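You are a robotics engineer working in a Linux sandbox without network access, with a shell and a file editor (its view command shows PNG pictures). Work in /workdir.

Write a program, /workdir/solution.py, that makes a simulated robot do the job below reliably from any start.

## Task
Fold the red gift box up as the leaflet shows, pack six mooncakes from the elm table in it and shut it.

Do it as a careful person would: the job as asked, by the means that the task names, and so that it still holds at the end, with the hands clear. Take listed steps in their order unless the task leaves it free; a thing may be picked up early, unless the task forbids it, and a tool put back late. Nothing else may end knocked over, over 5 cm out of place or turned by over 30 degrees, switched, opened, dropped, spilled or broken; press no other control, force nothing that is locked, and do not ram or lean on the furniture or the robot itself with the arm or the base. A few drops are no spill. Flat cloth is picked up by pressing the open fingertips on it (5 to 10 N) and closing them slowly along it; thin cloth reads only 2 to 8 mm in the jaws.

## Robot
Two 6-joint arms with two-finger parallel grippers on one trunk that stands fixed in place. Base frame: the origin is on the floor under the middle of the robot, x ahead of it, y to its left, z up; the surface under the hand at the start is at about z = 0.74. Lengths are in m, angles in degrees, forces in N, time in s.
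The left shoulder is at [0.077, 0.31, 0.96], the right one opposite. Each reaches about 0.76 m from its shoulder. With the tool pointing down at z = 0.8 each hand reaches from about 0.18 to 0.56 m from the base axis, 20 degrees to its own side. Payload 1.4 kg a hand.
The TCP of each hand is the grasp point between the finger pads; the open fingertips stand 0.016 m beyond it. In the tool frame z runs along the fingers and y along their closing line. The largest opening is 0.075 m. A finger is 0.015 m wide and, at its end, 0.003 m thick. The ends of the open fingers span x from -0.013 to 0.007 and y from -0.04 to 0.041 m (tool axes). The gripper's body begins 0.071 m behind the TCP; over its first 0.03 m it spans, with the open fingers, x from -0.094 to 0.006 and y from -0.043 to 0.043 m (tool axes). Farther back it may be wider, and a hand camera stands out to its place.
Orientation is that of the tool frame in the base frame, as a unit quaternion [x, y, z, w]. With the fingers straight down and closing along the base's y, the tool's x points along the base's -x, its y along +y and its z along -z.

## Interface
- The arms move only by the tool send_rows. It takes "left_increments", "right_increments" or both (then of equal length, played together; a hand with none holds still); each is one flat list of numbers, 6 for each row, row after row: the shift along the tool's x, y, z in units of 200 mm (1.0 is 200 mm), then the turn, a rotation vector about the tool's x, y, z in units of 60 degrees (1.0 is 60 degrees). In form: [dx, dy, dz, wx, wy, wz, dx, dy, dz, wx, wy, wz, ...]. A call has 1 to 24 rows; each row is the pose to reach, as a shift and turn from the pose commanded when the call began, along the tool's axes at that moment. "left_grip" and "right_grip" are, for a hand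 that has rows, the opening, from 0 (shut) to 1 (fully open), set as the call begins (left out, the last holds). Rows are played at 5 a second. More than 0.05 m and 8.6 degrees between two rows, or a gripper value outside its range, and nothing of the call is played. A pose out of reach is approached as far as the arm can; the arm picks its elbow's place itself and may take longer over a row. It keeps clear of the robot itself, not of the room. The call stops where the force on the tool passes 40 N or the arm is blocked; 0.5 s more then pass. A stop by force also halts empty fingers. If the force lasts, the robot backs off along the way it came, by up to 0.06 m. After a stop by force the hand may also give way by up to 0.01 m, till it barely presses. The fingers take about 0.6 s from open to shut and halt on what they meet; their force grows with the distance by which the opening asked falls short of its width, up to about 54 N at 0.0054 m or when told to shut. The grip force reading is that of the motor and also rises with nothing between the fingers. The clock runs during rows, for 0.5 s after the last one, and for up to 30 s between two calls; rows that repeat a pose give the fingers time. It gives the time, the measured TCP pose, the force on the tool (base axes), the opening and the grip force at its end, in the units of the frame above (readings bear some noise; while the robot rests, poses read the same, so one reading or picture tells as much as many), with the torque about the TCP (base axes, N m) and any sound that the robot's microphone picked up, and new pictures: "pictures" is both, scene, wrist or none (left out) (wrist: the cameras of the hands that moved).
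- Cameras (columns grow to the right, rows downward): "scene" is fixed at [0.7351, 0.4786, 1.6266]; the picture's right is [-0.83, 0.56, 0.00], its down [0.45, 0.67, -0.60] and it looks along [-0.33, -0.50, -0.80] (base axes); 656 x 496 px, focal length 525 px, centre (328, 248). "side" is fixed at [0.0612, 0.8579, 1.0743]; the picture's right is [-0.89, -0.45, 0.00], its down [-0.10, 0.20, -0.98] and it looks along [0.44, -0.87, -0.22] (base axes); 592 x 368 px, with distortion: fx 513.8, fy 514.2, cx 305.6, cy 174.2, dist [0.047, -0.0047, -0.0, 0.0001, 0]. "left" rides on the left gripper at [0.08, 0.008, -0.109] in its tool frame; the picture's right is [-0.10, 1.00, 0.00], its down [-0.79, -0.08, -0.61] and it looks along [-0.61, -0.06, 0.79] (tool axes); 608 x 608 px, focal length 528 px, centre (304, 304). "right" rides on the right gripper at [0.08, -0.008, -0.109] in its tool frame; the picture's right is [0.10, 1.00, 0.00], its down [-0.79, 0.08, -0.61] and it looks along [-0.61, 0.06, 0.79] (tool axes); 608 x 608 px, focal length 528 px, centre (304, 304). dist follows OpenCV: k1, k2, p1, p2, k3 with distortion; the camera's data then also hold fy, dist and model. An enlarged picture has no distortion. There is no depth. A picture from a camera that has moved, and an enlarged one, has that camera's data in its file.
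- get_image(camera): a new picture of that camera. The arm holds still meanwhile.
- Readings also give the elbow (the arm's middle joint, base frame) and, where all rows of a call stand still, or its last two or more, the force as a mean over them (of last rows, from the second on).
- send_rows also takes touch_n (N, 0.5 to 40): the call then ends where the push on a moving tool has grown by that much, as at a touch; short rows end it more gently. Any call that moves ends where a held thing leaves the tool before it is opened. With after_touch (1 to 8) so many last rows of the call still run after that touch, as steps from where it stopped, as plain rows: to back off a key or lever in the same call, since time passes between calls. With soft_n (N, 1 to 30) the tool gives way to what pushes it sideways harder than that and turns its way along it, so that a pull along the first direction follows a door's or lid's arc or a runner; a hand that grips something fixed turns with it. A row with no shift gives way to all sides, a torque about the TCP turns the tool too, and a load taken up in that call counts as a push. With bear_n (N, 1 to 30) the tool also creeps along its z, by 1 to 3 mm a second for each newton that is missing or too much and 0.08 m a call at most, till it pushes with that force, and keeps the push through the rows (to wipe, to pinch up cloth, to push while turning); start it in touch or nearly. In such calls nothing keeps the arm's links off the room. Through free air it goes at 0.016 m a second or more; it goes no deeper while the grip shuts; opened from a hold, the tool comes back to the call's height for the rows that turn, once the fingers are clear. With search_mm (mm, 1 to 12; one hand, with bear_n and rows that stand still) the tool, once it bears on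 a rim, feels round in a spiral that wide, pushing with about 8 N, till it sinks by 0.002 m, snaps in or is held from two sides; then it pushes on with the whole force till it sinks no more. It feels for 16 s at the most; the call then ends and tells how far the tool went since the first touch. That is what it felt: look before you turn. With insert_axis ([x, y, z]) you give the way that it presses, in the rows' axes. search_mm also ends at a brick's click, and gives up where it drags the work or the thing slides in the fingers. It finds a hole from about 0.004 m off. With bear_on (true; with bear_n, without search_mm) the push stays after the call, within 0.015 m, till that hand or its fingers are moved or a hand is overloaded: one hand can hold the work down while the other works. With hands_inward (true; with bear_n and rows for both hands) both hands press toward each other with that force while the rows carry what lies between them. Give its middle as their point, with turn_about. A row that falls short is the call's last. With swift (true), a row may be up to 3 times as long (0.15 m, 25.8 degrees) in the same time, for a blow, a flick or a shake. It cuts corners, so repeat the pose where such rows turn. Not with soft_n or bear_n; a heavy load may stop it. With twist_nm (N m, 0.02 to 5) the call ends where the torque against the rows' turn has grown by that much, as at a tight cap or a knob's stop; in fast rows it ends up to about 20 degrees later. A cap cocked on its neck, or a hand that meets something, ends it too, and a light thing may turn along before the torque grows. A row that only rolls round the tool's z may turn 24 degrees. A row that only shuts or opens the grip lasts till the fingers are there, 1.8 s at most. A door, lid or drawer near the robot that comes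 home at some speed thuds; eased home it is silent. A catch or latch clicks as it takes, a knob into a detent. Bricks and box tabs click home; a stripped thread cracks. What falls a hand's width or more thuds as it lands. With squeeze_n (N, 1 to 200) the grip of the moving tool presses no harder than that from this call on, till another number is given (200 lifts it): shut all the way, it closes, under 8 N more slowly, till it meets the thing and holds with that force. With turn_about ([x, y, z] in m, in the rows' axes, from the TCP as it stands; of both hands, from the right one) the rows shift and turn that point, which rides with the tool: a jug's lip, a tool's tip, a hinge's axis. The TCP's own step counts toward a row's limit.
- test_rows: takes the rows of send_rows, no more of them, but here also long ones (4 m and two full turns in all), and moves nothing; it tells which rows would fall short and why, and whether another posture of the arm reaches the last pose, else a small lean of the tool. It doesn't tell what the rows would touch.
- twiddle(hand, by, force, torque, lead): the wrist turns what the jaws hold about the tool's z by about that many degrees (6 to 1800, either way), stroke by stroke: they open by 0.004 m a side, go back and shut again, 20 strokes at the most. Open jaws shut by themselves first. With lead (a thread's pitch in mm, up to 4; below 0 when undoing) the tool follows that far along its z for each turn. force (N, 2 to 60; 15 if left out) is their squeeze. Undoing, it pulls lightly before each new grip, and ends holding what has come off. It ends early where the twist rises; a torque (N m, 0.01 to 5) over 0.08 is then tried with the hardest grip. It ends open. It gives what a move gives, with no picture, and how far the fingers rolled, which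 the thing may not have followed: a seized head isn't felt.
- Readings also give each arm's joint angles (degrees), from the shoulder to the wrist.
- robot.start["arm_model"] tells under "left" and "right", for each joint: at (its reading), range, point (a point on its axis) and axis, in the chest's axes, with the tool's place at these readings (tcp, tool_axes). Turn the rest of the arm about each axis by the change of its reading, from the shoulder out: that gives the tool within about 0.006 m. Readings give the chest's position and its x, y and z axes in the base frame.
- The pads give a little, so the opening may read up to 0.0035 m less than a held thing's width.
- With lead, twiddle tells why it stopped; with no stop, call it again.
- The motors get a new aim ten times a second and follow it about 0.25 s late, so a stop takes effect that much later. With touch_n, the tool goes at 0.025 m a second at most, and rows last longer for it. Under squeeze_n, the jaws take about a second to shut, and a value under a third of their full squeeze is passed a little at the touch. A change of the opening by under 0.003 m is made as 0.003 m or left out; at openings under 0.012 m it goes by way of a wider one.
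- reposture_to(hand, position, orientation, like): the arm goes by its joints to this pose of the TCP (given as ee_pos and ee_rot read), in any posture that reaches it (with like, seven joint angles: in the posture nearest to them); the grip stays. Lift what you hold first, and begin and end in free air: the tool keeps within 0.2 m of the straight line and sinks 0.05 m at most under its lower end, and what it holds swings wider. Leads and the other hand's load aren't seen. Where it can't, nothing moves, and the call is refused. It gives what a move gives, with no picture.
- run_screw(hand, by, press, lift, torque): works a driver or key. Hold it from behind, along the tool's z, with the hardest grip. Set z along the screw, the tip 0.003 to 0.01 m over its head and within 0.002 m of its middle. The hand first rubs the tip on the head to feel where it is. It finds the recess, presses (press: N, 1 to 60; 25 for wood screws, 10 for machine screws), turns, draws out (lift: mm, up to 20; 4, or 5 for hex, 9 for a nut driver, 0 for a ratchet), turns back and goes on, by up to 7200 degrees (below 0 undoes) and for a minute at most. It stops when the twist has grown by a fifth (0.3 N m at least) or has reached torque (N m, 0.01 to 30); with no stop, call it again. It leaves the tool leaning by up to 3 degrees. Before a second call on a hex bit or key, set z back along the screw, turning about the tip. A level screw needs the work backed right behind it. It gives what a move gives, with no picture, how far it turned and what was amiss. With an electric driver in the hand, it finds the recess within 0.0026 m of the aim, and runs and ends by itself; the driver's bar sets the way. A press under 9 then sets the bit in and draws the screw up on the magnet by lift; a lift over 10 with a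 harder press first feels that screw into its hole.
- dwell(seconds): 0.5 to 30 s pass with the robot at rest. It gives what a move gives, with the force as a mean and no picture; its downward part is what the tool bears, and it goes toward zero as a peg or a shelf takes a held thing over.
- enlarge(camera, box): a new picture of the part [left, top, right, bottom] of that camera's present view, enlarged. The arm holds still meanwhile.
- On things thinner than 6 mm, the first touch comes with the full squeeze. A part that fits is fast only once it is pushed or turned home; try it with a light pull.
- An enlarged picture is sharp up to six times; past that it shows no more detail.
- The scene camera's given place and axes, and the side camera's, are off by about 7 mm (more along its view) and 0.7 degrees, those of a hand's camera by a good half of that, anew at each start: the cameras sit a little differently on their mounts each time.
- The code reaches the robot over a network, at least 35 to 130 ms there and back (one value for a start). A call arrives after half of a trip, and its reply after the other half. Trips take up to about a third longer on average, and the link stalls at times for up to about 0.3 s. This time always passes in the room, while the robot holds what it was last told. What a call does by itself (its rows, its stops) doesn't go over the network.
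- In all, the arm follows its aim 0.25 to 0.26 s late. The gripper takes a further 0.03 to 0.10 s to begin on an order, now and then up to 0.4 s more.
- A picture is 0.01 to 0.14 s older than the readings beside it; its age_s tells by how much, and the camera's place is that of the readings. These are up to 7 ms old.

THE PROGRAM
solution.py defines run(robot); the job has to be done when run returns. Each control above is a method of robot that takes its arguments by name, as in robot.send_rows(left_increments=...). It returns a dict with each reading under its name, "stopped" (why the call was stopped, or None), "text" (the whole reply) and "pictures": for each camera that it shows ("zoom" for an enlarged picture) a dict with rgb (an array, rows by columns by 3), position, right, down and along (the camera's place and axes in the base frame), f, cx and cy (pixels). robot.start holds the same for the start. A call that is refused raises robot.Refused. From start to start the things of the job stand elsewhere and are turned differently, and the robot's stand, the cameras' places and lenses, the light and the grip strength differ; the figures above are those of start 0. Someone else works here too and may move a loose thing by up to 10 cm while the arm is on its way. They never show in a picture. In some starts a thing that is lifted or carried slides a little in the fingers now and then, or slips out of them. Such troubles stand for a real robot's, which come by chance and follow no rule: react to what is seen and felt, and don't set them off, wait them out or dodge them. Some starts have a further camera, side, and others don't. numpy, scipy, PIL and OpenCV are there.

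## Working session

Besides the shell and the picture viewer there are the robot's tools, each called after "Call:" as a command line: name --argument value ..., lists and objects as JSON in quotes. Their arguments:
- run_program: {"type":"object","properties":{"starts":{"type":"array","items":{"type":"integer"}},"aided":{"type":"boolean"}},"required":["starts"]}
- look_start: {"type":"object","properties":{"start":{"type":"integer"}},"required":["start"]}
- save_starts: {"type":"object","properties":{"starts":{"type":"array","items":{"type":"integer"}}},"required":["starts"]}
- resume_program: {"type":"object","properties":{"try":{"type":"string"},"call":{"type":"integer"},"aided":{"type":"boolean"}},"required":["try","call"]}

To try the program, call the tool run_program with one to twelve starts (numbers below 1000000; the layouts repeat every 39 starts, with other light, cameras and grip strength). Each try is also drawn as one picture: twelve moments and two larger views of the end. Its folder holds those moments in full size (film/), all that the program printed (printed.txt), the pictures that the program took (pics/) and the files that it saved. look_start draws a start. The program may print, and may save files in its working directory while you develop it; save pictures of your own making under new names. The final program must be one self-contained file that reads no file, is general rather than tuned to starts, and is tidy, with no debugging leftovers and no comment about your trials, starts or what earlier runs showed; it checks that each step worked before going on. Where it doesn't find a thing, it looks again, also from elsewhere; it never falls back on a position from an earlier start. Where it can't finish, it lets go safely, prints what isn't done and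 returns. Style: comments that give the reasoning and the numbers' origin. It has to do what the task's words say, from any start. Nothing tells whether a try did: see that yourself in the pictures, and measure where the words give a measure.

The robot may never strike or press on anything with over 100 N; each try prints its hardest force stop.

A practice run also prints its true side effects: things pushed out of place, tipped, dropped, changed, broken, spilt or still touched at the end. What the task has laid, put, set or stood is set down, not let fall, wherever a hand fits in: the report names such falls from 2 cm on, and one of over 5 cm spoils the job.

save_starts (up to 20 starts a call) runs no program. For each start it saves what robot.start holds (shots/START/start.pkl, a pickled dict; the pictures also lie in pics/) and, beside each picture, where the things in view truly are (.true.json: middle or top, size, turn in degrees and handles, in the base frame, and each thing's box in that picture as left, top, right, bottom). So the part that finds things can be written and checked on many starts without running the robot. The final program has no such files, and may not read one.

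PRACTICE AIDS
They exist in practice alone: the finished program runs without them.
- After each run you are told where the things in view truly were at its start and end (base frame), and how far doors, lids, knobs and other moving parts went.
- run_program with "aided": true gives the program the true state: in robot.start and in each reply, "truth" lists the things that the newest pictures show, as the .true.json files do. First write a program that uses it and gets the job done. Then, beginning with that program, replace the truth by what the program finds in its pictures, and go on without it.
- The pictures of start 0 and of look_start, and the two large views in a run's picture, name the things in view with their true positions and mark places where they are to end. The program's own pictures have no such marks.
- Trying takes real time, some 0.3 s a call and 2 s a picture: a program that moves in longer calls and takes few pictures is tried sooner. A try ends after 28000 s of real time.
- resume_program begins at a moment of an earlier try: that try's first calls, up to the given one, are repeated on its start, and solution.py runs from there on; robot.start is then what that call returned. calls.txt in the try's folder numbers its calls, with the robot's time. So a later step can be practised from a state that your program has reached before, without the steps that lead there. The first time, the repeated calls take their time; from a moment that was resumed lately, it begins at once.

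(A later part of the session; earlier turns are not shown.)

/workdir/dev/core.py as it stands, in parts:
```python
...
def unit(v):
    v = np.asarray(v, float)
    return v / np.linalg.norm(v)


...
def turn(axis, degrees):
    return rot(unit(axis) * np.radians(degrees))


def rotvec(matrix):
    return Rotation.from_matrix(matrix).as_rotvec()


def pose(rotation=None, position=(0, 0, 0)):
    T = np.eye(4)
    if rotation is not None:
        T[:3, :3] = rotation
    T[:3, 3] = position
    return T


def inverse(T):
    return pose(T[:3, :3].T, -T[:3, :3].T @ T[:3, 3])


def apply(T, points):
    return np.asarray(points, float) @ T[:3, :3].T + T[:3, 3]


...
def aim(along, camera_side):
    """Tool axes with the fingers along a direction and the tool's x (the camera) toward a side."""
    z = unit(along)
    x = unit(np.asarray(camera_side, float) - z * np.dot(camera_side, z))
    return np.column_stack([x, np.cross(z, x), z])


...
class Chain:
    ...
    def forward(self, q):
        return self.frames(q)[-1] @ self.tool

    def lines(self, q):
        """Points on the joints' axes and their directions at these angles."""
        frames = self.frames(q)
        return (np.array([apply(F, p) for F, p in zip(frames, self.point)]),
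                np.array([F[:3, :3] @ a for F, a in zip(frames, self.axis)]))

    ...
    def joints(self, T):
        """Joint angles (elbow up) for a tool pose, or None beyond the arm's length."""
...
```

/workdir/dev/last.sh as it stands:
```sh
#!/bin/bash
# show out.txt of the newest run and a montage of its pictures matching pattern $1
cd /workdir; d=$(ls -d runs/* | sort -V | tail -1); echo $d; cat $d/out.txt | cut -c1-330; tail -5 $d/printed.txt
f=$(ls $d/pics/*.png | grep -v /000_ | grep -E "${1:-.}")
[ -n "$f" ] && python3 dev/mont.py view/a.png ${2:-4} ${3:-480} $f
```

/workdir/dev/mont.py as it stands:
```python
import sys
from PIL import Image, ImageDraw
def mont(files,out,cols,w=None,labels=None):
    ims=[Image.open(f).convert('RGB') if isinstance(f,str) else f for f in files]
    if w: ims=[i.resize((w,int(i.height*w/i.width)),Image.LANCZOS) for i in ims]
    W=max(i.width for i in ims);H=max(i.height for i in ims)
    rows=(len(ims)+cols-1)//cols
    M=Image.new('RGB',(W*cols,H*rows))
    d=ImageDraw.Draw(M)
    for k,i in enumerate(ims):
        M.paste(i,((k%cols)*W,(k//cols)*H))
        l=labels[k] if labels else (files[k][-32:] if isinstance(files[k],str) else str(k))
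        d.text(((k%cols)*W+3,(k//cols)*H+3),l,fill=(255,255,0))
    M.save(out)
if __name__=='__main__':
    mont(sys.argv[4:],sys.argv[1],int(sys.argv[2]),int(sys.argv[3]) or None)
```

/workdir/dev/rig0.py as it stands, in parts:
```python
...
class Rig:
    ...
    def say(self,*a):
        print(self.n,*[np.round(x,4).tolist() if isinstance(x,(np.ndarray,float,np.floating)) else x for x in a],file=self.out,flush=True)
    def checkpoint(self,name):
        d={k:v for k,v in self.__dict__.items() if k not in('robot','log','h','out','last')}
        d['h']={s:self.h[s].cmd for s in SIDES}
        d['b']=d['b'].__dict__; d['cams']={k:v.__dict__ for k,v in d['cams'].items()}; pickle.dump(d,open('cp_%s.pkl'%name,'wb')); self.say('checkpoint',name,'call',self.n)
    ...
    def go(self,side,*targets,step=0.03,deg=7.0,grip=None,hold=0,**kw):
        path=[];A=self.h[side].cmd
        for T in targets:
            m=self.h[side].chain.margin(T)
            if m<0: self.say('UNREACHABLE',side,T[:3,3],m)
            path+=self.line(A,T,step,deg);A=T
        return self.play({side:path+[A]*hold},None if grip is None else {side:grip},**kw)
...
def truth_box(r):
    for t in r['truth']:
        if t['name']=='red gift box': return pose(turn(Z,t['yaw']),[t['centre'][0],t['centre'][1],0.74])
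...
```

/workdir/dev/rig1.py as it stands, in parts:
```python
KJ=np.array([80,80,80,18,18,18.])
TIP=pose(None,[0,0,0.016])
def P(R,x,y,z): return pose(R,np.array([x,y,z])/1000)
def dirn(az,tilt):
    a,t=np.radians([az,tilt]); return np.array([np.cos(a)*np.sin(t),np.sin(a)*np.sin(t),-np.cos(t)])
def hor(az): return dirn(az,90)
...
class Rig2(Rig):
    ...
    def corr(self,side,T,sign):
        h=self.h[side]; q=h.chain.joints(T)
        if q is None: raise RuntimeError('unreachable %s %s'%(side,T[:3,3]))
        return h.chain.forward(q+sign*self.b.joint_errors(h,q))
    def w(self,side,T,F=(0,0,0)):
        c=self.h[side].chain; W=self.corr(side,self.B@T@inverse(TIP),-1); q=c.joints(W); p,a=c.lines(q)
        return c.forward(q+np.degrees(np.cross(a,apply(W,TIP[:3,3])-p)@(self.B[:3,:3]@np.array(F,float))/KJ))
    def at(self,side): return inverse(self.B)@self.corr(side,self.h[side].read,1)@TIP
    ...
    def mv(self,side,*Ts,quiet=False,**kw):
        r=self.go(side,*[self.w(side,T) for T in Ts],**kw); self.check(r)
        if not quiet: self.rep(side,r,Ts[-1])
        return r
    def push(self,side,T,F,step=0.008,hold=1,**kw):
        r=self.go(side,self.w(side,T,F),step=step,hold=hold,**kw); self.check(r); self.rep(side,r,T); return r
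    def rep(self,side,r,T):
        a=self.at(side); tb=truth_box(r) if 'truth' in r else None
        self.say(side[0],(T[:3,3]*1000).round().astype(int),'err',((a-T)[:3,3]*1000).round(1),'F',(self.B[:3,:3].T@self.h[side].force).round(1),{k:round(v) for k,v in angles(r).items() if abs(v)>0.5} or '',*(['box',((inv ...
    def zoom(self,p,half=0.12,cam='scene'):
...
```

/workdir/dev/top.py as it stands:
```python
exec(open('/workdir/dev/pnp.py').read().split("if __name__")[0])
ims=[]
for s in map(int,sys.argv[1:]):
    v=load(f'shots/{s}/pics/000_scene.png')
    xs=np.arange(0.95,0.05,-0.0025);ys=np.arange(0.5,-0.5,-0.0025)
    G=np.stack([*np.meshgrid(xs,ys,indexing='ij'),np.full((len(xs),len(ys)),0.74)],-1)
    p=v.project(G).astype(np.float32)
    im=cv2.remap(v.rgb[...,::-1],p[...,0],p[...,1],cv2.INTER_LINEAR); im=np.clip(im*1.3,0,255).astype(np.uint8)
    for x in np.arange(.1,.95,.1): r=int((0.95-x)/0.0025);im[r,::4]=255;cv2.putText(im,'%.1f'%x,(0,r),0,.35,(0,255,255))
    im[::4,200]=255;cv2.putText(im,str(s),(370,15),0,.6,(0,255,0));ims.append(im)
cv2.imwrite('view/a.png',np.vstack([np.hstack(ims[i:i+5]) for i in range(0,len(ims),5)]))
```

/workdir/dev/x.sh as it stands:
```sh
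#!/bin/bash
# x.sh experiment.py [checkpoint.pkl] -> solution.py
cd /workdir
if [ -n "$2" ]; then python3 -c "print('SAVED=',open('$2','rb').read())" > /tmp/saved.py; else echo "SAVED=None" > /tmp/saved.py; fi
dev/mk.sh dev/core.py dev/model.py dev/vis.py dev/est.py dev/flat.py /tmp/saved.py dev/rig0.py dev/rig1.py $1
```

```bash
cd /workdir && cat > dev/e7.py <<'E'
def work(g):
    RH=aim(dirn(230,25),hor(50))
    H=lambda z,y=150:P(RH,0,y,z)
    g.mv('right',H(60),grip=0.0); g.mv('right',H(10)); g.push('right',H(4),(0,0,-4)); g.push('right',H(4),(0,0,-14))
    def F(y,z,phi):
        R=aim(dirn(90,phi),hor(0)); sgn=np.sign(R[1,1])
        return P(R,0,y,z)@pose(None,[0,sgn*0.0375,0])
    g.mv('left',F(-172,100,15),F(-172,40,15),grip=1)
    g.mv('left',F(-172,6,15))
    g.push('left',F(-170,2,15),(0,0,-2),pictures='both')
    g.checkpoint('a')
    for f in (2,6): g.push('left',F(-162,2,15),(0,f,-1))
    for z,phi,f in ((6,15,6),(15,15,5),(30,20,5),(35,35,4),(35,50,4),(35,65,3)):
        g.push('left',F(-162+z*z/540,z,phi),(0,f,0.5),step=0.006,pictures='both' if phi in (35,65) else 'none')
    g.checkpoint('b')
E
dev/x.sh dev/e7.py runs/009_start32/cp_cal.pkl
```

```text
(no output)
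```

Call:
resume_program --try "009_start32" --call 10 --aided true

```text
start 32: the program ran to its end; ended at 54 s after 15 calls; force stops 0; side effects: cake box lid is still touched; picture: runs/012_start32/film.png
truly, at the start (base frame, m): red gift box middle [0.422, 0.037, 0.741], turned -179.0 degrees; mooncake middle [0.487, -0.297, 0.753], turned -10.0 degrees; red gift box inside top [0.422, 0.035, 0.743], turned -179.0 degrees; mooncake middle [0.638, -0.2, 0.753], turned 44.0 degrees; mooncake middle [0.501, 0.286, 0.753], turned -73.0 degrees; mooncake middle [0.642, 0.145, 0.753], turned 20.0 degrees; mooncake middle [0.407, -0.313, 0.753], turned -39.0 degrees; mooncake middle [0.353, 0.274, 0.753], turned -104.0 degrees; red gift box right lid wing middle [0.317, -0.152, 0.741], turned to 0.0 degrees (shut 90.0, open 0.0); red gift box right back ear middle [0.306, -0.059, 0.741], turned to 0.0 degrees (shut 90.0, open 0.0); red gift box lid middle [0.425, -0.147, 0.741], turned to 0.0 degrees (shut 90.0, open 0.0); red gift box back wall middle [0.423, -0.058, 0.741], turned to -0.0 degrees (shut 90.0, open 0.0); red gift box right side middle [0.305, 0.035, 0.741], turned to 0.0 degrees (shut 90.0, open 0.0); red gift box lid flap middle [0.426, -0.233, 0.741], turned to 0.0 degrees (shut 90.0, open 0.0); green lead middle [0.393, 0.445, 0.742]; wide green plug middle [0.372, 0.559, 0.744], turned -107.0 degrees
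truly, at the end (base frame, m): red gift box middle [0.422, 0.037, 0.742], turned -179.0 degrees; mooncake middle [0.487, -0.297, 0.753], turned -10.0 degrees; red gift box inside top [0.422, 0.035, 0.743], turned -179.0 degrees; mooncake middle [0.638, -0.2, 0.753], turned 44.0 degrees; mooncake middle [0.501, 0.286, 0.753], turned -73.0 degrees; mooncake middle [0.642, 0.145, 0.753], turned 20.0 degrees; mooncake middle [0.407, -0.313, 0.753], turned -39.0 degrees; mooncake middle [0.353, 0.274, 0.753], turned -104.0 degrees; red gift box lid middle [0.425, -0.147, 0.741], turned to 0.0 degrees (shut 90.0, open 0.0); red gift box back wall middle [0.423, -0.058, 0.741], turned to -0.0 degrees (shut 90.0, open 0.0); red gift box inner wall middle [0.42, 0.179, 0.742], turned to -0.0 degrees (shut 90.0, open 0.0); red gift box wall top middle [0.42, 0.156, 0.742], turned to -0.0 degrees (shut 90.0, open 0.0); red gift box front wall middle [0.42, 0.132, 0.742], turned to -0.0 degrees (shut 90.0, open 0.0); red gift box right lid wing middle [0.317, -0.152, 0.741], turned to 0.0 degrees (shut 90.0, open 0.0); red gift box lid flap middle [0.426, -0.232, 0.741], turned to 0.0 degrees (shut 90.0, open 0.0); red gift box left lid wing middle [0.532, -0.149, 0.741], turned to 0.0 degrees (shut 90.0, open 0.0)
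truly, parts that move: red gift box right lid wing turns from 90 (shut) to 0 (open) degrees: 0 at the start, 0 to 0 on the way, 0 at the end; red gift box right back ear turns from 90 (shut) to 0 (open) degrees: 0 at the start, 0 to 0 on the way, 0 at the end; red gift box lid turns from 90 (shut) to 0 (open) degrees: 0 at the start, 0 to 0 on the way, 0 at the end; red gift box back wall turns from 90 (shut) to 0 (open) degrees: -0 at the start, -0 to -0 on the way, -0 at the end; red gift box right side turns from 90 (shut) to 0 (open) degrees: 0 at the start, 0 to 0 on the way, 0 at the end; red gift box lid flap turns from 90 (shut) to 0 (open) degrees: 0 at the start, 0 to 0 on the way, 0 at the end; red gift box right front ear turns from 90 (shut) to 0 (open) degrees: 0 at the start, 0 to 0 on the way, 0 at the end; red gift box left lid wing turns from 90 (shut) to 0 (open) degrees: 0 at the start, 0 to 0 on the way, 0 at the end
```

```bash
cd /workdir && dev/last.sh . 3 560
```

```text
runs/012_start32
11 r [0, 150, 60] err [1.9, 0.7, 1.1] F [2.0, 1.0, -0.3]  box [0, 1] 0 0
12 r [0, 150, 10] err [-1.7, -0.4, 1.2] F [0.4, -0.2, 0.9]  box [0, 1] 0 0
13 r [0, 150, 4] err [1.4, 0.8, 1.9] F [0.4, 0.1, 8.3]  box [0, 1] 0 0
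14 r [0, 150, 4] err [2.5, 2.1, 0.6] F [3.0, 2.0, 19.1]  box [0, 1] 0 0
15 l [0, -136, 50] err [-2.2, -2.4, 1.9] F [-0.4, -0.5, 0.0]  box [0, 1] 0 0
16 l [0, -136, 16] err [-1.3, -2.7, 1.0] F [-0.5, -0.7, 0.5]  box [0, 1] 0 0
17 l [0, -134, 12] err [1.1, -4.4, -2.0] F [-0.4, -0.6, 2.2]  box [0, 1] 0 0
17 checkpoint a call 17
18 l [0, -126, 12] err [0.0, 1.8, 0.6] F [0.7, -1.9, -0.2]  box [0, 1] 0 0
19 l [0, -126, 12] err [0.9, 3.0, -0.2] F [-0.1, -4.7, 0.0]  box [0, 1] 0 0
20 l [0, -126, 16] err [-2.0, 15.7, 2.8] F [-0.2, 0.9, -0.5]  box [0, 1] 0 0
21 l [0, -125, 25] err [-0.6, 15.8, 2.4] F [-0.1, -0.6, -0.2]  box [0, 1] 0 0
22 l [0, -125, 43] err [0.4, 17.9, 3.5] F [-1.1, 0.4, -0.7]  box [0, 1] 0 0
23 l [0, -129, 57] err [-0.3, 13.1, 6.8] F [0.9, -0.5, -0.2]  box [0, 1] 0 0
24 l [0, -136, 64] err [0.4, 11.1, 6.5] F [-0.0, -0.1, 0.2]  box [0, 1] 0 0
25 l [0, -144, 69] err [1.4, 8.1, 4.8] F [3.0, 0.6, 1.9]  box [0, 1] 0 0
25 checkpoint b call 25
```

View /workdir/view/a.png

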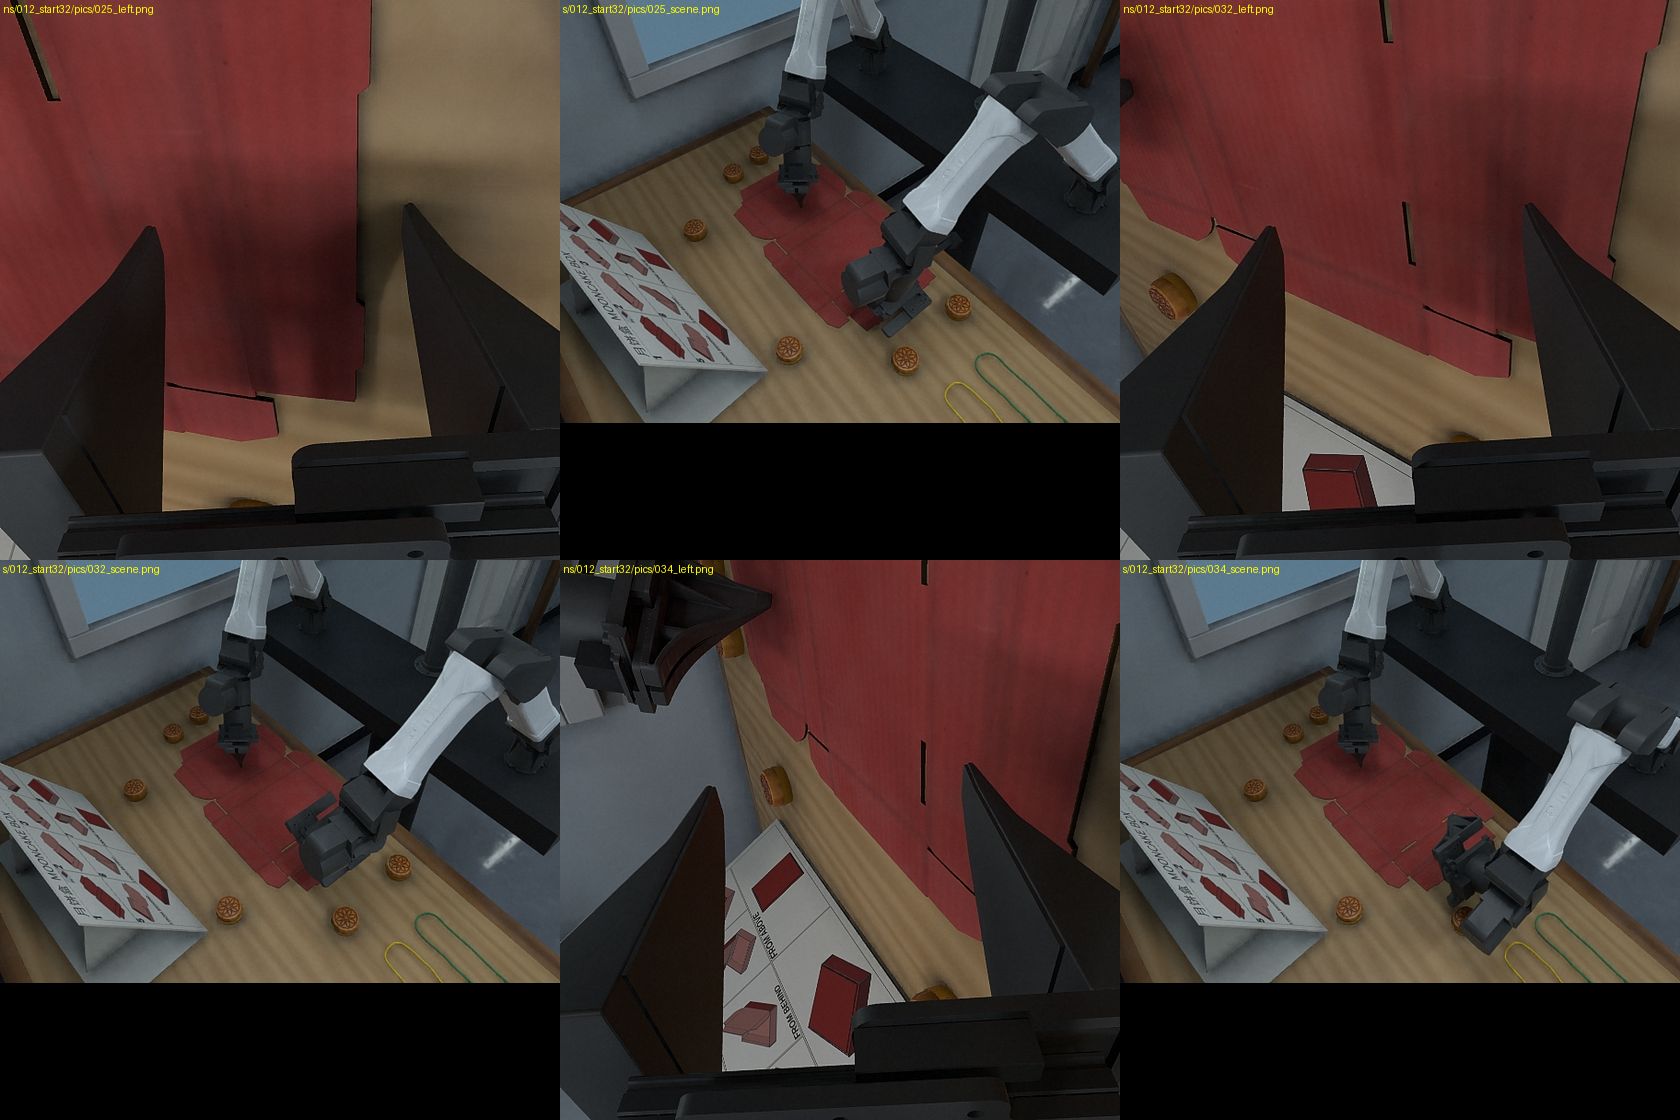

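```bash
cd /workdir && cat > dev/e7.py <<'E'
def work(g):
    def F(y,z,phi):
        R=aim(dirn(90,phi),hor(0)); sgn=np.sign(R[1,1])
        return P(R,0,y,z)@pose(None,[0,sgn*0.0375,0])
    g.mv('left',F(-170,6,3))
    g.push('left',F(-170,1,3),(0,0,-3))
    for f in (3,8): g.push('left',F(-162,0,3),(0,f,-3))
    for z,phi,f in ((2,3,7),(6,3,7),(15,3,6),(30,10,5),(35,25,4),(35,45,4),(35,65,3)):
        g.push('left',F(-162+z*z/540,z,phi),(0,f,0.5),step=0.006,hold=0,pictures='both' if phi in (25,65) else 'none')
    g.checkpoint('b')
E
dev/x.sh dev/e7.py runs/012_start32/cp_a.pkl
```

```text
(no output)
```

Call:
resume_program --try "012_start32" --call 17 --aided true

```text
start 32: the program ran to its end; ended at 56 s after 11 calls; force stops 0; side effects: cake box lid is still touched; picture: runs/013_start32/film.png
truly, at the start (base frame, m): red gift box middle [0.422, 0.037, 0.741], turned -179.0 degrees; mooncake middle [0.487, -0.297, 0.753], turned -10.0 degrees; red gift box inside top [0.422, 0.035, 0.743], turned -179.0 degrees; mooncake middle [0.638, -0.2, 0.753], turned 44.0 degrees; mooncake middle [0.501, 0.286, 0.753], turned -73.0 degrees; mooncake middle [0.642, 0.145, 0.753], turned 20.0 degrees; mooncake middle [0.407, -0.313, 0.753], turned -39.0 degrees; mooncake middle [0.353, 0.274, 0.753], turned -104.0 degrees; red gift box right lid wing middle [0.317, -0.152, 0.741], turned to 0.0 degrees (shut 90.0, open 0.0); red gift box right back ear middle [0.306, -0.059, 0.741], turned to 0.0 degrees (shut 90.0, open 0.0); red gift box lid middle [0.425, -0.147, 0.741], turned to 0.0 degrees (shut 90.0, open 0.0); red gift box back wall middle [0.423, -0.058, 0.741], turned to -0.0 degrees (shut 90.0, open 0.0); red gift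 box right side middle [0.305, 0.035, 0.741], turned to 0.0 degrees (shut 90.0, open 0.0); red gift box lid flap middle [0.426, -0.233, 0.741], turned to 0.0 degrees (shut 90.0, open 0.0); green lead middle [0.393, 0.445, 0.742]; wide green plug middle [0.372, 0.559, 0.744], turned -107.0 degrees
truly, at the end (base frame, m): red gift box middle [0.422, 0.037, 0.742], turned -179.0 degrees; mooncake middle [0.487, -0.297, 0.753], turned -10.0 degrees; red gift box inside top [0.422, 0.035, 0.743], turned -179.0 degrees; mooncake middle [0.638, -0.2, 0.753], turned 44.0 degrees; mooncake middle [0.501, 0.286, 0.753], turned -73.0 degrees; mooncake middle [0.642, 0.145, 0.753], turned 20.0 degrees; mooncake middle [0.407, -0.313, 0.753], turned -39.0 degrees; mooncake middle [0.353, 0.274, 0.753], turned -104.0 degrees; red gift box lid middle [0.425, -0.147, 0.741], turned to 0.3 degrees (shut 90.0, open 0.0); red gift box back wall middle [0.423, -0.058, 0.742], turned to -0.4 degrees (shut 90.0, open 0.0); red gift box inner wall middle [0.42, 0.179, 0.742], turned to -0.0 degrees (shut 90.0, open 0.0); red gift box wall top middle [0.42, 0.156, 0.742], turned to 0.1 degrees (shut 90.0, open 0.0); red gift box front wall middle [0.42, 0.132, 0.742], turned to 0.4 degrees (shut 90.0, open 0.0); red gift box right lid wing middle [0.317, -0.152, 0.741], turned to 0.0 degrees (shut 90.0, open 0.0); red gift box lid flap middle [0.426, -0.232, 0.741], turned to 0.0 degrees (shut 90.0, open 0.0); red gift box left lid wing middle [0.532, -0.149, 0.741], turned to 0.0 degrees (shut 90.0, open 0.0)
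truly, parts that move: red gift box right lid wing turns from 90 (shut) to 0 (open) degrees: 0 at the start, 0 to 0 on the way, 0 at the end; red gift box right back ear turns from 90 (shut) to 0 (open) degrees: 0 at the start, 0 to 0 on the way, 0 at the end; red gift box lid turns from 90 (shut) to 0 (open) degrees: 0 at the start, 0 to 4.3 on the way, 0.3 at the end; red gift box back wall turns from 90 (shut) to 0 (open) degrees: -0 at the start, -0.4 to 2.7 on the way, -0.4 at the end; red gift box right side turns from 90 (shut) to 0 (open) degrees: 0 at the start, 0 to 0 on the way, 0 at the end; red gift box lid flap turns from 90 (shut) to 0 (open) degrees: 0 at the start, 0 to 0 on the way, 0 at the end; red gift box right front ear turns from 90 (shut) to 0 (open) degrees: 0 at the start, 0 to 0 on the way, 0 at the end; red gift box left lid wing turns from 90 (shut) to 0 (open) degrees: 0 at the start, 0 to 0 on the way, 0 at the end
```

```bash
cd /workdir && dev/last.sh . 4 400
```

```text
runs/013_start32
18 l [0, -133, 8] err [-1.2, -0.6, 0.6] F [-2.3, 0.8, -1.3]  box [0, 1] 0 0
19 l [0, -133, 3] err [1.7, -2.0, -1.3] F [-1.1, 1.0, 2.9]  box [0, 1] 0 0
20 l [0, -125, 2] err [2.1, -0.8, -0.6] F [0.7, -2.3, 2.6]  box [0, 1] 0 0
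21 l [0, -125, 2] err [2.4, 3.7, -0.2] F [0.4, -4.5, 1.9]  box [0, 1] 0 0
22 l [0, -125, 4] err [1.9, 3.1, -0.6] F [1.9, -4.3, -0.7]  box [0, 1] 0 0
23 l [0, -124, 8] err [2.0, 3.5, -0.7] F [-4.4, -3.7, -1.4] {'lid': 1} box [0, 1] 0 1
24 l [0, -124, 17] err [1.9, 2.5, -2.6] F [0.6, -2.8, -1.7] {'lid': 2, 'back wall': 1} box [0, 1] 0 3
25 l [0, -123, 37] err [1.8, 2.5, -0.2] F [-2.2, -2.0, -0.1] {'lid': 4, 'front wall': 1, 'back wall': 2} box [0, 2] 0 6
26 l [0, -126, 51] err [1.7, 1.8, -0.8] F [-1.9, -1.3, -0.7] {'lid': 4, 'front wall': 2, 'back wall': 3} box [0, 2] 0 7
27 l [0, -133, 62] err [2.2, 8.0, 4.9] F [0.8, 1.2, 0.3]  box [0, 1] 0 0
28 l [0, -144, 69] err [1.3, 5.9, 4.8] F [2.1, 0.8, 0.9]  box [0, 1] 0 0
28 checkpoint b call 28
```

```bash
cd /workdir && python3 dev/top.py 32 0 1 2 3 4 5 6 7 8
```

```text
(no output)
```

View /workdir/view/a.png

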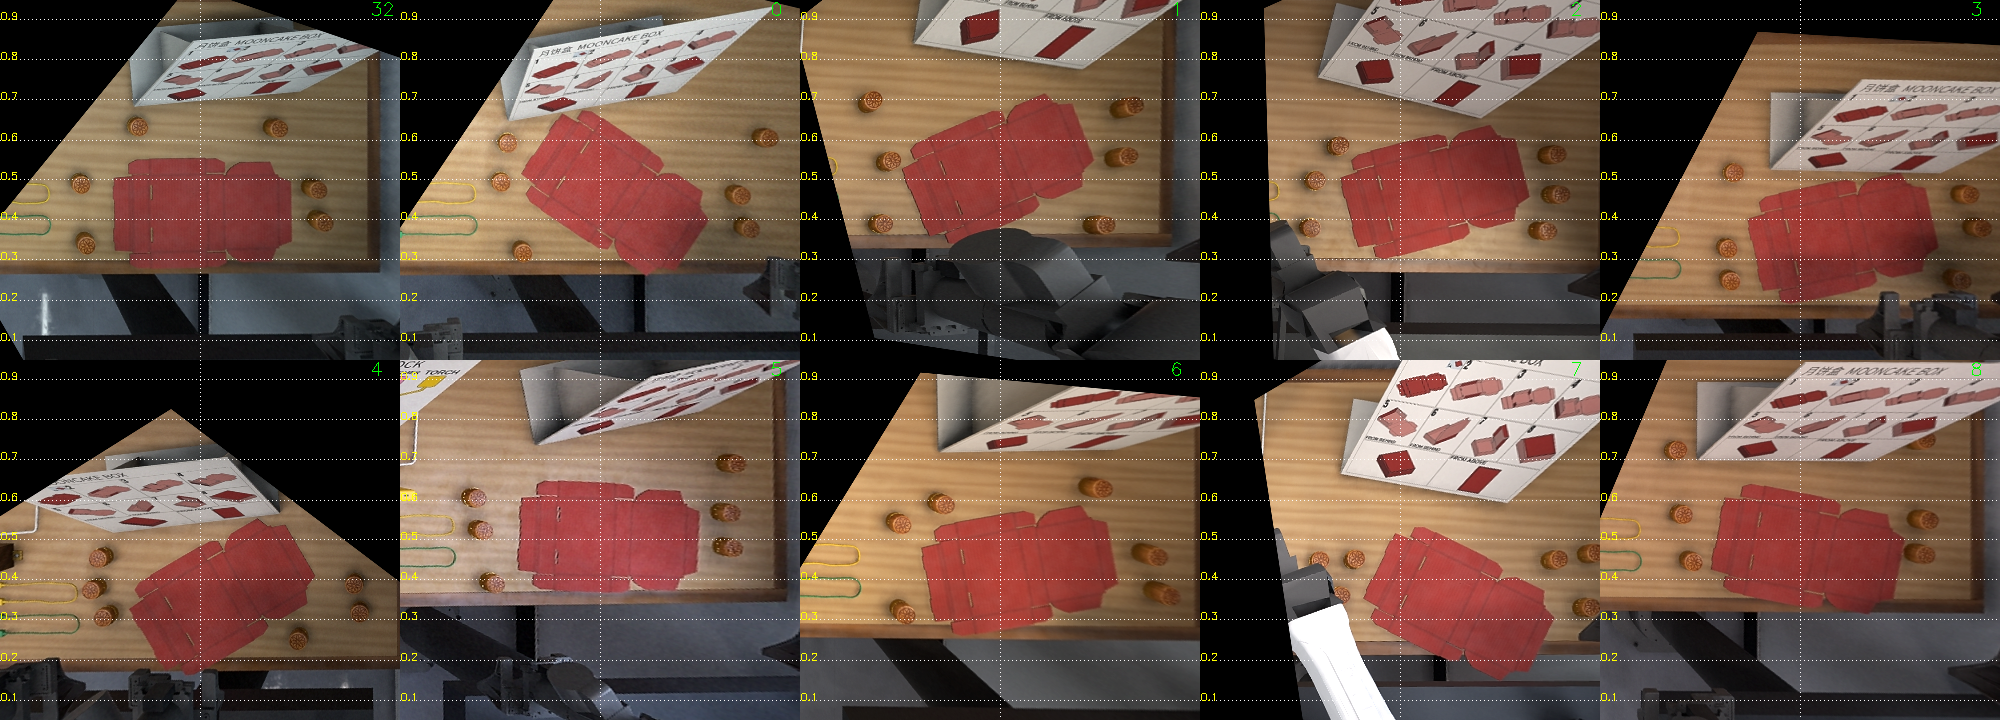

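```bash
cd /workdir && cat > dev/e8.py <<'E'
def work(g):
    RH=aim(dirn(235,30),hor(55))
    H=lambda z,x=-25:P(RH,x,50,z)
    g.mv('right',H(60),grip=0.0); g.mv('right',H(10)); g.push('right',H(4),(0,0,-4))
    r=g.push('right',H(4,33),(2,0,-4),pictures='scene')
    g.B=truth_box(r)
    a=g.at('right'); g.push('right',pose(a[:3,:3],[a[0,3],a[1,3],0.004]),(0,0,-14))
    R=aim(dirn(135,45),hor(-45))
    F=lambda x,z:P(R,x,-25,z)
    g.mv('left',F(150,100),grip=0); g.mv('left',F(175,20),F(160,-22))
    g.mv('left',F(128,-22),step=0.01,pictures='both')
    g.checkpoint('a')
    back=F(128,-22)
    for x,z in ((125,0),(118,12),(108,22),(98,28),(88,30),(78,26),(70,18)):
        g.mv('left',F(max(x,120),min(z,8)),F(x,z),step=0.008,hold=1,pictures='scene')
        g.mv('left',F(max(x,120),min(z,8)),back,step=0.008,hold=2)
E
dev/x.sh dev/e8.py runs/009_start32/cp_cal.pkl
```

```text
(no output)
```

Call:
resume_program --try "009_start32" --call 10 --aided true

```text
start 32: the program ran to its end; ended at 43 s after 7 calls; force stops 0; side effects: cake box is still touched; picture: runs/014_start32/film.png
truly, at the start (base frame, m): red gift box middle [0.422, 0.037, 0.741], turned -179.0 degrees; mooncake middle [0.487, -0.297, 0.753], turned -10.0 degrees; red gift box inside top [0.422, 0.035, 0.743], turned -179.0 degrees; mooncake middle [0.638, -0.2, 0.753], turned 44.0 degrees; mooncake middle [0.501, 0.286, 0.753], turned -73.0 degrees; mooncake middle [0.642, 0.145, 0.753], turned 20.0 degrees; mooncake middle [0.407, -0.313, 0.753], turned -39.0 degrees; mooncake middle [0.353, 0.274, 0.753], turned -104.0 degrees; red gift box right lid wing middle [0.317, -0.152, 0.741], turned to 0.0 degrees (shut 90.0, open 0.0); red gift box right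 back ear middle [0.306, -0.059, 0.741], turned to 0.0 degrees (shut 90.0, open 0.0); red gift box lid middle [0.425, -0.147, 0.741], turned to 0.0 degrees (shut 90.0, open 0.0); red gift box back wall middle [0.423, -0.058, 0.741], turned to -0.0 degrees (shut 90.0, open 0.0); red gift box right side middle [0.305, 0.035, 0.741], turned to 0.0 degrees (shut 90.0, open 0.0); red gift box lid flap middle [0.426, -0.233, 0.741], turned to 0.0 degrees (shut 90.0, open 0.0); green lead middle [0.393, 0.445, 0.742]; wide green plug middle [0.372, 0.559, 0.744], turned -107.0 degrees
truly, at the end (base frame, m): red gift box middle [0.387, 0.041, 0.741], turned -179.0 degrees; mooncake middle [0.487, -0.297, 0.753], turned -10.0 degrees; red gift box inside top [0.387, 0.039, 0.743], turned -179.0 degrees; mooncake middle [0.638, -0.2, 0.753], turned 44.0 degrees; mooncake middle [0.501, 0.286, 0.753], turned -73.0 degrees; mooncake middle [0.642, 0.145, 0.753], turned 20.0 degrees; mooncake middle [0.407, -0.313, 0.753], turned -39.0 degrees; mooncake middle [0.353, 0.274, 0.753], turned -104.0 degrees; red gift box back wall middle [0.388, -0.054, 0.741], turned to 0.0 degrees (shut 90.0, open 0.0); red gift box left back ear middle [0.505, -0.051, 0.742], turned to 0.0 degrees (shut 90.0, open 0.0); red gift box left side middle [0.504, 0.043, 0.742], turned to 0.0 degrees (shut 90.0, open 0.0); red gift box lid middle [0.39, -0.143, 0.742], turned to 0.0 degrees (shut 90.0, open 0.0); red gift box right back ear middle [0.271, -0.055, 0.742], turned to 0.0 degrees (shut 90.0, open 0.0); red gift box right side middle [0.269, 0.039, 0.742], turned to 0.0 degrees (shut 90.0, open 0.0); red gift box front wall middle [0.385, 0.136, 0.742], turned to 0.0 degrees (shut 90.0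, open 0.0); red gift box left lid wing middle [0.497, -0.144, 0.742], turned to 0.0 degrees (shut 90.0, open 0.0)
truly, parts that move: red gift box right lid wing turns from 90 (shut) to 0 (open) degrees: 0 at the start, 0 to 0 on the way, 0 at the end; red gift box right back ear turns from 90 (shut) to 0 (open) degrees: 0 at the start, 0 to 0 on the way, 0 at the end; red gift box lid turns from 90 (shut) to 0 (open) degrees: 0 at the start, 0 to 0 on the way, 0 at the end; red gift box back wall turns from 90 (shut) to 0 (open) degrees: -0 at the start, -0 to -0 on the way, 0 at the end; red gift box right side turns from 90 (shut) to 0 (open) degrees: 0 at the start, 0 to 0 on the way, 0 at the end; red gift box lid flap turns from 90 (shut) to 0 (open) degrees: 0 at the start, 0 to 0 on the way, 0 at the end; red gift box right front ear turns from 90 (shut) to 0 (open) degrees: 0 at the start, 0 to 0 on the way, 0 at the end; red gift box left back ear turns from 90 (shut) to 0 (open) degrees: 0 at the start, 0 to 0 on the way, 0 at the end
```

```bash
cd /workdir && dev/last.sh . 4 400
```

```text
runs/014_start32
11 r [-25, 50, 60] err [0.8, 3.2, 2.2] F [2.4, 1.5, -0.3]  box [0, 1] 0 0
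12 r [-25, 50, 10] err [-1.7, 1.0, 1.6] F [0.5, -0.1, 0.9]  box [0, 1] 0 0
13 r [-25, 50, 4] err [0.2, 2.0, 3.5] F [1.1, 0.9, 8.0]  box [0, 1] 0 0
14 r [33, 50, 4] err [-9.3, -3.7, 4.3] F [-0.3, 0.8, 5.4]  box [35, -4] 0 0
15 r [-11, 50, 4] err [0.0, 1.2, 2.2] F [2.4, 2.7, 19.5]  box [0, 0] 0 0
16 SHORT ["row 5 (row 5: the arm would meet the robot's body; short by 0.007 m and 2.0 degrees)"]
```

```bash
cd /workdir && cat > dev/e8.py <<'E'
def work(g):
    RH=aim(dirn(235,30),hor(55))
    H=lambda z,x=-25:P(RH,x,50,z)
    g.mv('right',H(60),grip=0.0); g.mv('right',H(10)); g.push('right',H(4),(0,0,-4))
    r=g.push('right',H(4,45),(3,0,-4),pictures='scene')
    g.B=truth_box(r)
    a=g.at('right'); g.push('right',pose(a[:3,:3],[a[0,3],a[1,3],0.004]),(0,0,-14))
    g.checkpoint('a')
    for az,tilt in ((135,45),(120,45),(110,45),(135,30),(120,30),(150,20),(100,45)):
        R=aim(dirn(az,tilt),hor(az-180))
        for x,y,z in ((160,-25,-22),(160,-50,-22),(150,-50,60)):
            D=inverse(g.h['left'].cmd)@g.w('left',P(R,x,y,z))
            r=g.robot.test_rows(left_increments=[*map(float,D[:3,3]/0.2),*map(float,rotvec(D[:3,:3])/np.radians(60))])
            g.say(az,tilt,x,y,z,r['text'][:250])
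E
dev/x.sh dev/e8.py runs/009_start32/cp_cal.pkl
```

```text
(no output)
```

Call:
resume_program --try "009_start32" --call 10 --aided true

```text
start 32: the program ran to its end; ended at 42 s after 26 calls; force stops 0; side effects: cake box is still touched; picture: runs/015_start32/film.png
truly, at the start (base frame, m): red gift box middle [0.422, 0.037, 0.741], turned -179.0 degrees; mooncake middle [0.487, -0.297, 0.753], turned -10.0 degrees; red gift box inside top [0.422, 0.035, 0.743], turned -179.0 degrees; mooncake middle [0.638, -0.2, 0.753], turned 44.0 degrees; mooncake middle [0.501, 0.286, 0.753], turned -73.0 degrees; mooncake middle [0.642, 0.145, 0.753], turned 20.0 degrees; mooncake middle [0.407, -0.313, 0.753], turned -39.0 degrees; mooncake middle [0.353, 0.274, 0.753], turned -104.0 degrees; red gift box right lid wing middle [0.317, -0.152, 0.741], turned to 0.0 degrees (shut 90.0, open 0.0); red gift box right back ear middle [0.306, -0.059, 0.741], turned to 0.0 degrees (shut 90.0, open 0.0); red gift box lid middle [0.425, -0.147, 0.741], turned to 0.0 degrees (shut 90.0, open 0.0); red gift box back wall middle [0.423, -0.058, 0.741], turned to -0.0 degrees (shut 90.0, open 0.0); red gift box right side middle [0.305, 0.035, 0.741], turned to 0.0 degrees (shut 90.0, open 0.0); red gift box lid flap middle [0.426, -0.233, 0.741], turned to 0.0 degrees (shut 90.0, open 0.0); green lead middle [0.393, 0.445, 0.742]; wide green plug middle [0.372, 0.559, 0.744], turned -107.0 degrees
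truly, at the end (base frame, m): red gift box middle [0.376, 0.042, 0.741], turned -179.0 degrees; mooncake middle [0.487, -0.297, 0.753], turned -10.0 degrees; red gift box inside top [0.376, 0.04, 0.743], turned -179.0 degrees; mooncake middle [0.638, -0.2, 0.753], turned 44.0 degrees; mooncake middle [0.501, 0.286, 0.753], turned -73.0 degrees; mooncake middle [0.642, 0.145, 0.753], turned 20.0 degrees; mooncake middle [0.407, -0.313, 0.753], turned -39.0 degrees; mooncake middle [0.353, 0.274, 0.753], turned -104.0 degrees; red gift box back wall middle [0.378, -0.053, 0.741], turned to 0.0 degrees (shut 90.0, open 0.0); red gift box left back ear middle [0.495, -0.05, 0.742], turned to 0.0 degrees (shut 90.0, open 0.0); red gift box lid middle [0.379, -0.142, 0.741], turned to -0.0 degrees (shut 90.0, open 0.0); red gift box left side middle [0.493, 0.044, 0.742], turned to 0.0 degrees (shut 90.0, open 0.0); red gift box right back ear middle [0.261, -0.054, 0.742], turned to 0.0 degrees (shut 90.0, open 0.0); red gift box right side middle [0.259, 0.04, 0.742], turned to 0.0 degrees (shut 90.0, open 0.0); red gift box front wall middle [0.375, 0.137, 0.742], turned to 0.0 degrees (shut 90.0, open 0.0); red gift box left lid wing middle [0.487, -0.143, 0.742], turned to 0.0 degrees (shut 90.0, open 0.0)
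truly, parts that move: red gift box right lid wing turns from 90 (shut) to 0 (open) degrees: 0 at the start, 0 to 0 on the way, 0 at the end; red gift box right back ear turns from 90 (shut) to 0 (open) degrees: 0 at the start, 0 to 0 on the way, 0 at the end; red gift box lid turns from 90 (shut) to 0 (open) degrees: 0 at the start, 0 to 0 on the way, -0 at the end; red gift box back wall turns from 90 (shut) to 0 (open) degrees: -0 at the start, -0 to -0 on the way, 0 at the end; red gift box right side turns from 90 (shut) to 0 (open) degrees: 0 at the start, 0 to 0 on the way, 0 at the end; red gift box lid flap turns from 90 (shut) to 0 (open) degrees: 0 at the start, 0 to 0 on the way, 0 at the end; red gift box right front ear turns from 90 (shut) to 0 (open) degrees: 0 at the start, 0 to 0 on the way, 0 at the end; red gift box left back ear turns from 90 (shut) to 0 (open) degrees: 0 at the start, 0 to 0 on the way, 0 at the end
```

```bash
cd /workdir && dev/last.sh . 1 900; cat runs/015*/calls.txt | tail -5 | cut -c1-200
```

```text
runs/015_start32
11 r [-25, 50, 60] err [0.7, 2.4, 2.1] F [3.4, 2.2, -0.0]  box [0, 1] 0 0
12 r [-25, 50, 10] err [-2.0, -0.3, 2.2] F [-1.8, -1.3, -0.4]  box [0, 1] 0 0
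13 r [-25, 50, 4] err [-0.1, 2.0, 3.6] F [0.4, 0.5, 6.5]  box [0, 1] 0 0
14 r [45, 50, 4] err [-9.2, -4.9, 4.3] F [-2.0, -0.5, 6.2]  box [46, -5] 0 0
15 r [-10, 50, 4] err [-0.4, 1.5, 2.4] F [2.6, 2.9, 19.0]  box [0, 0] 0 0
15 checkpoint a call 15
15 135 45 160 -25 -22 left hand would fall short: row 1 (row 1: the arm would meet the robot's body; short by 0.298 m and 64.0 degrees; no clear posture reaches the last pose from here)
15 135 45 160 -50 -22 left hand would fall short: row 1 (row 1: the arm would meet the robot's body; short by 0.281 m and 64.0 degrees; no clear posture reaches the last pose from here)
15 135 45 150 -50 60 left hand would fall short: row 1 (row 1: the arm would meet the robot's body; short by 0.234 m and 59.0 degrees; no clear posture reaches the last pose from here; it does with the tool turned by [5.0, 25.0, -15.0] degrees about the base axes)
15 120 45 160 -25 -22 left hand would fall short: row 1 (row 1: the arm would meet the robot's body; short by 0.295 m and 72.0 degrees; no clear posture reaches the last pose from here)
15 120 45 160 -50 -22 left hand would fall short: row 1 (row 1: the arm would meet the robot's body; short by 0.276 m and 71.0 degrees; no clear posture reaches the last pose from here)
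15 120 45 150 -50 60 left hand would fall short: row 1 (row 1: the arm would meet the robot's body; short by 0.228 m and 66.0 degrees; no clear posture reaches the last pose from here; it does with the tool turned by [-10.0, 18.0, -22.0] degrees about the base axes)
15 110 45 160 -25 -22 left hand would fall short: row 1 (row 1: the arm would meet the robot's body; short by 0.289 m and 78.0 degrees; no clear posture reaches the last pose from here; it does with the tool turned by [-7.0, 20.0, -22.0] degrees about the base axes)
15 110 45 160 -50 -22 left hand would fall short: row 1 (row 1: the arm would meet the robot's body; short by 0.269 m and 76.0 degrees; no clear posture reaches the last pose from here; it does with the tool turned by [-6.0, 20.0, -22.0] degrees about the base axes)
15 110 45 150 -50 60 left hand would fall short: row 1 (row 1: the arm would meet the robot's body; short by 0.221 m and 71.0 degrees; no clear posture reaches the last pose from here; it does with the tool turned by [-6.0, 20.0, -22.0] degrees about the base axes)
15 135 30 160 -25 -22 left hand would fall short: row 1 (row 1: the arm would meet the robot's body; short by 0.28 m and 55.0 degrees; no clear posture reaches the last pose from here)
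15 135 30 160 -50 -22 left hand would fall short: row 1 (row 1: the arm would meet the robot's body; short by 0.267 m and 55.0 degrees; no clear posture reaches the last pose from here)
15 135 30 150 -50 60 left hand would fall short: row 1 (row 1: the arm would meet the robot's body; short by 0.211 m and 50.0 degrees; no clear posture reaches the last pose from here; it does with the tool turned by [1.0, 14.0, -5.0] degrees about the base axes)
15 120 30 160 -25 -22 left hand would fall short: row 1 (row 1: the arm would meet the robot's body; short by 0.28 m and 65.0 degrees; no clear posture reaches the last pose from here; it does with the tool turned by [-12.0, 23.0, -15.0] degrees about the base axes)
15 120 30 160 -50 -22 left hand would fall short: row 1 (row 1: the arm would meet the robot's body; short by 0.263 m and 64.0 degrees; no clear posture reaches the last pose from here; it does with the tool turned by [-12.0, 23.0, -15.0] degrees about the base axes)
15 120 30 150 -50 60 left hand would fall short: row 1 (row 1: the arm would meet the robot's body; short by 0.21 m and 58.0 degrees; no clear posture reaches the last pose from here; it does with the tool turned by [-6.0, 11.0, -8.0] degrees about the base axes)
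15 150 20 160 -25 -22 left hand would fall short: row 1 (row 1: the arm would meet the robot's body; short by 0.261 m and 40.0 degrees; no clear posture reaches the last pose from here)
15 150 20 160 -50 -22 left hand would fall short: row 1 (row 1: the arm would meet the robot's body; short by 0.246 m and 40.0 degrees; no clear posture reaches the last pose from here)
15 150 20 150 -50 60 every row is in reach
15 100 45 160 -25 -22 left hand would fall short: row 1 (row 1: the arm would meet the robot's body; short by 0.281 m and 82.0 degrees; no clear posture reaches the last pose from here; it does with the tool turned by [-3.0, 21.0, -22.0] degrees about the base axes)
15 100 45 160 -50 -22 left hand would fall short: row 1 (row 1: the arm would meet the robot's body; short by 0.258 m and 79.0 degrees; no clear posture reaches the last pose from here; it does with the tool turned by [-3.0, 21.0, -22.0] degrees about the base axes)
15 100 45 150 -50 60 left hand would fall short: row 1 (row 1: the arm would meet the robot's body; short by 0.201 m and 69.0 degrees; no clear posture reaches the last pose from here; it does with the tool turned by [-1.0, 10.0, -11.0] degrees about the base axes)
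32 42.0 s test_rows
33 42.1 s test_rows
34 42.1 s test_rows
35 42.2 s test_rows
36 42.2 s test_rows
```

View /workdir/view/a.png

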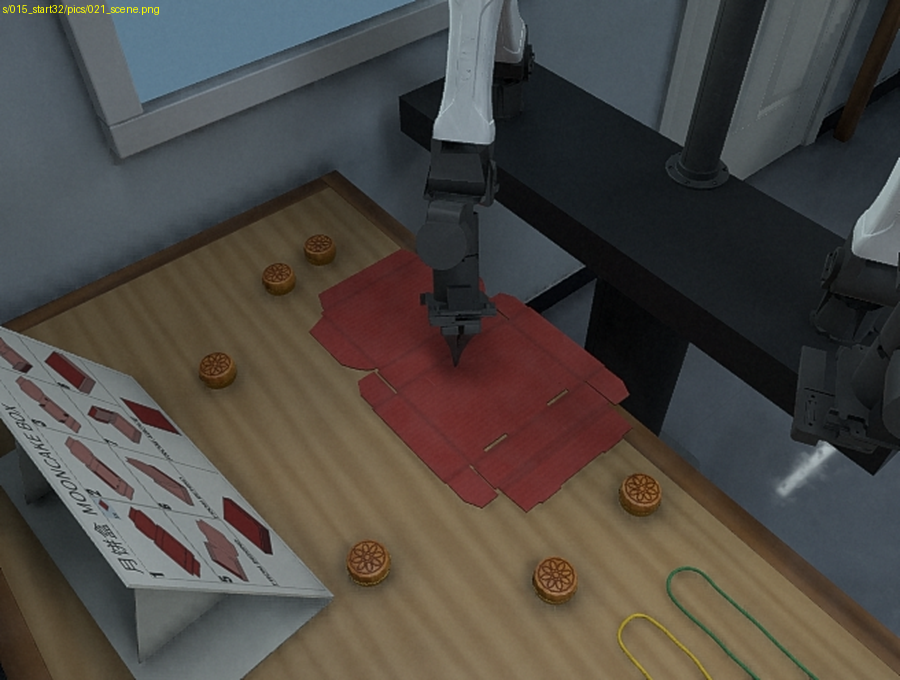

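```bash
cd /workdir && python3 - <<'E'
s=open('dev/rig1.py').read()
s=s.replace("""    def w(self,side,T,F=(0,0,0)):
        c=self.h[side].chain; W=self.corr(side,self.B@T@inverse(TIP),-1); q=c.joints(W); p,a=c.lines(q)
        return c.forward(q+np.degrees(np.cross(a,apply(W,TIP[:3,3])-p)@(self.B[:3,:3]@np.array(F,float))/KJ))""",
"""    def w(self,side,T,F=(0,0,0),off=(0,0,0)):
        c=self.h[side].chain; W=self.corr(side,self.B@T@inverse(TIP),-1); q=c.joints(W); p,a=c.lines(q)
        return c.forward(q+np.degrees(np.cross(a,apply(W,TIP[:3,3]+off)-p)@(self.B[:3,:3]@np.array(F,float))/KJ))""")
s=s.replace("""    def push(self,side,T,F,step=0.008,hold=1,**kw):
        r=self.go(side,self.w(side,T,F),""","""    def push(self,side,T,F,step=0.008,hold=1,off=(0,0,0),**kw):
        r=self.go(side,self.w(side,T,F,off),""")
s=s.replace("""'F',(self.B[:3,:3].T@self.h[side].force).round(1),""","""'F',(self.B[:3,:3].T@self.h[side].force).round(1),'M',(self.B[:3,:3].T@self.h[side].torque).round(2),'rot',np.degrees(rotvec(a[:3,:3]@T[:3,:3].T)).round(1),'w',round(self.h[side].width*1000,1),r.get(side+'_grasp_force'),""")
open('dev/rig1.py','w').write(s)
E
cat > dev/e9.py <<'E'
def work(g):
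    R0=aim(unit([0,0.36,-1]),hor(270)); sgn=np.sign(R0[0,1])
    XA=82
    def F(al,w,z=0):
        R=turn(-Y,al)@R0
        return P(R,XA,-15,2.7+z)@pose(None,[0,sgn*w/2000,0])
    A=lambda w:np.array([0,-sgn*w/2000,0])
    g.mv('left',F(-2.6,61,100),F(-2.6,61,30),grip=61/75)
    g.mv('left',F(-2.6,61,6))
    g.push('left',F(-2.6,61),(0,0,-5))
    g.push('left',F(-2.6,61),(0,0,-15),off=A(20),pictures='both')
    g.checkpoint('a')
    g.push('left',F(-2.6,55.5),(0,0,-15),off=A(20),grip=50/75,squeeze_n=10,hold=3)
    for al in (0,3,6,10,15,20,25,30):
        th=np.radians(al+2.6); d=14.4
        w=d*np.cos(th)+np.sqrt(41**2-(d*np.sin(th))**2)
        g.push('left',F(al,w),(0,0,-15),off=A(w),hold=0,pictures='both' if al in(10,30) else 'none')
    g.checkpoint('b')
E
dev/x.sh dev/e9.py runs/009_start32/cp_cal.pkl
```

```text
(no output)
```

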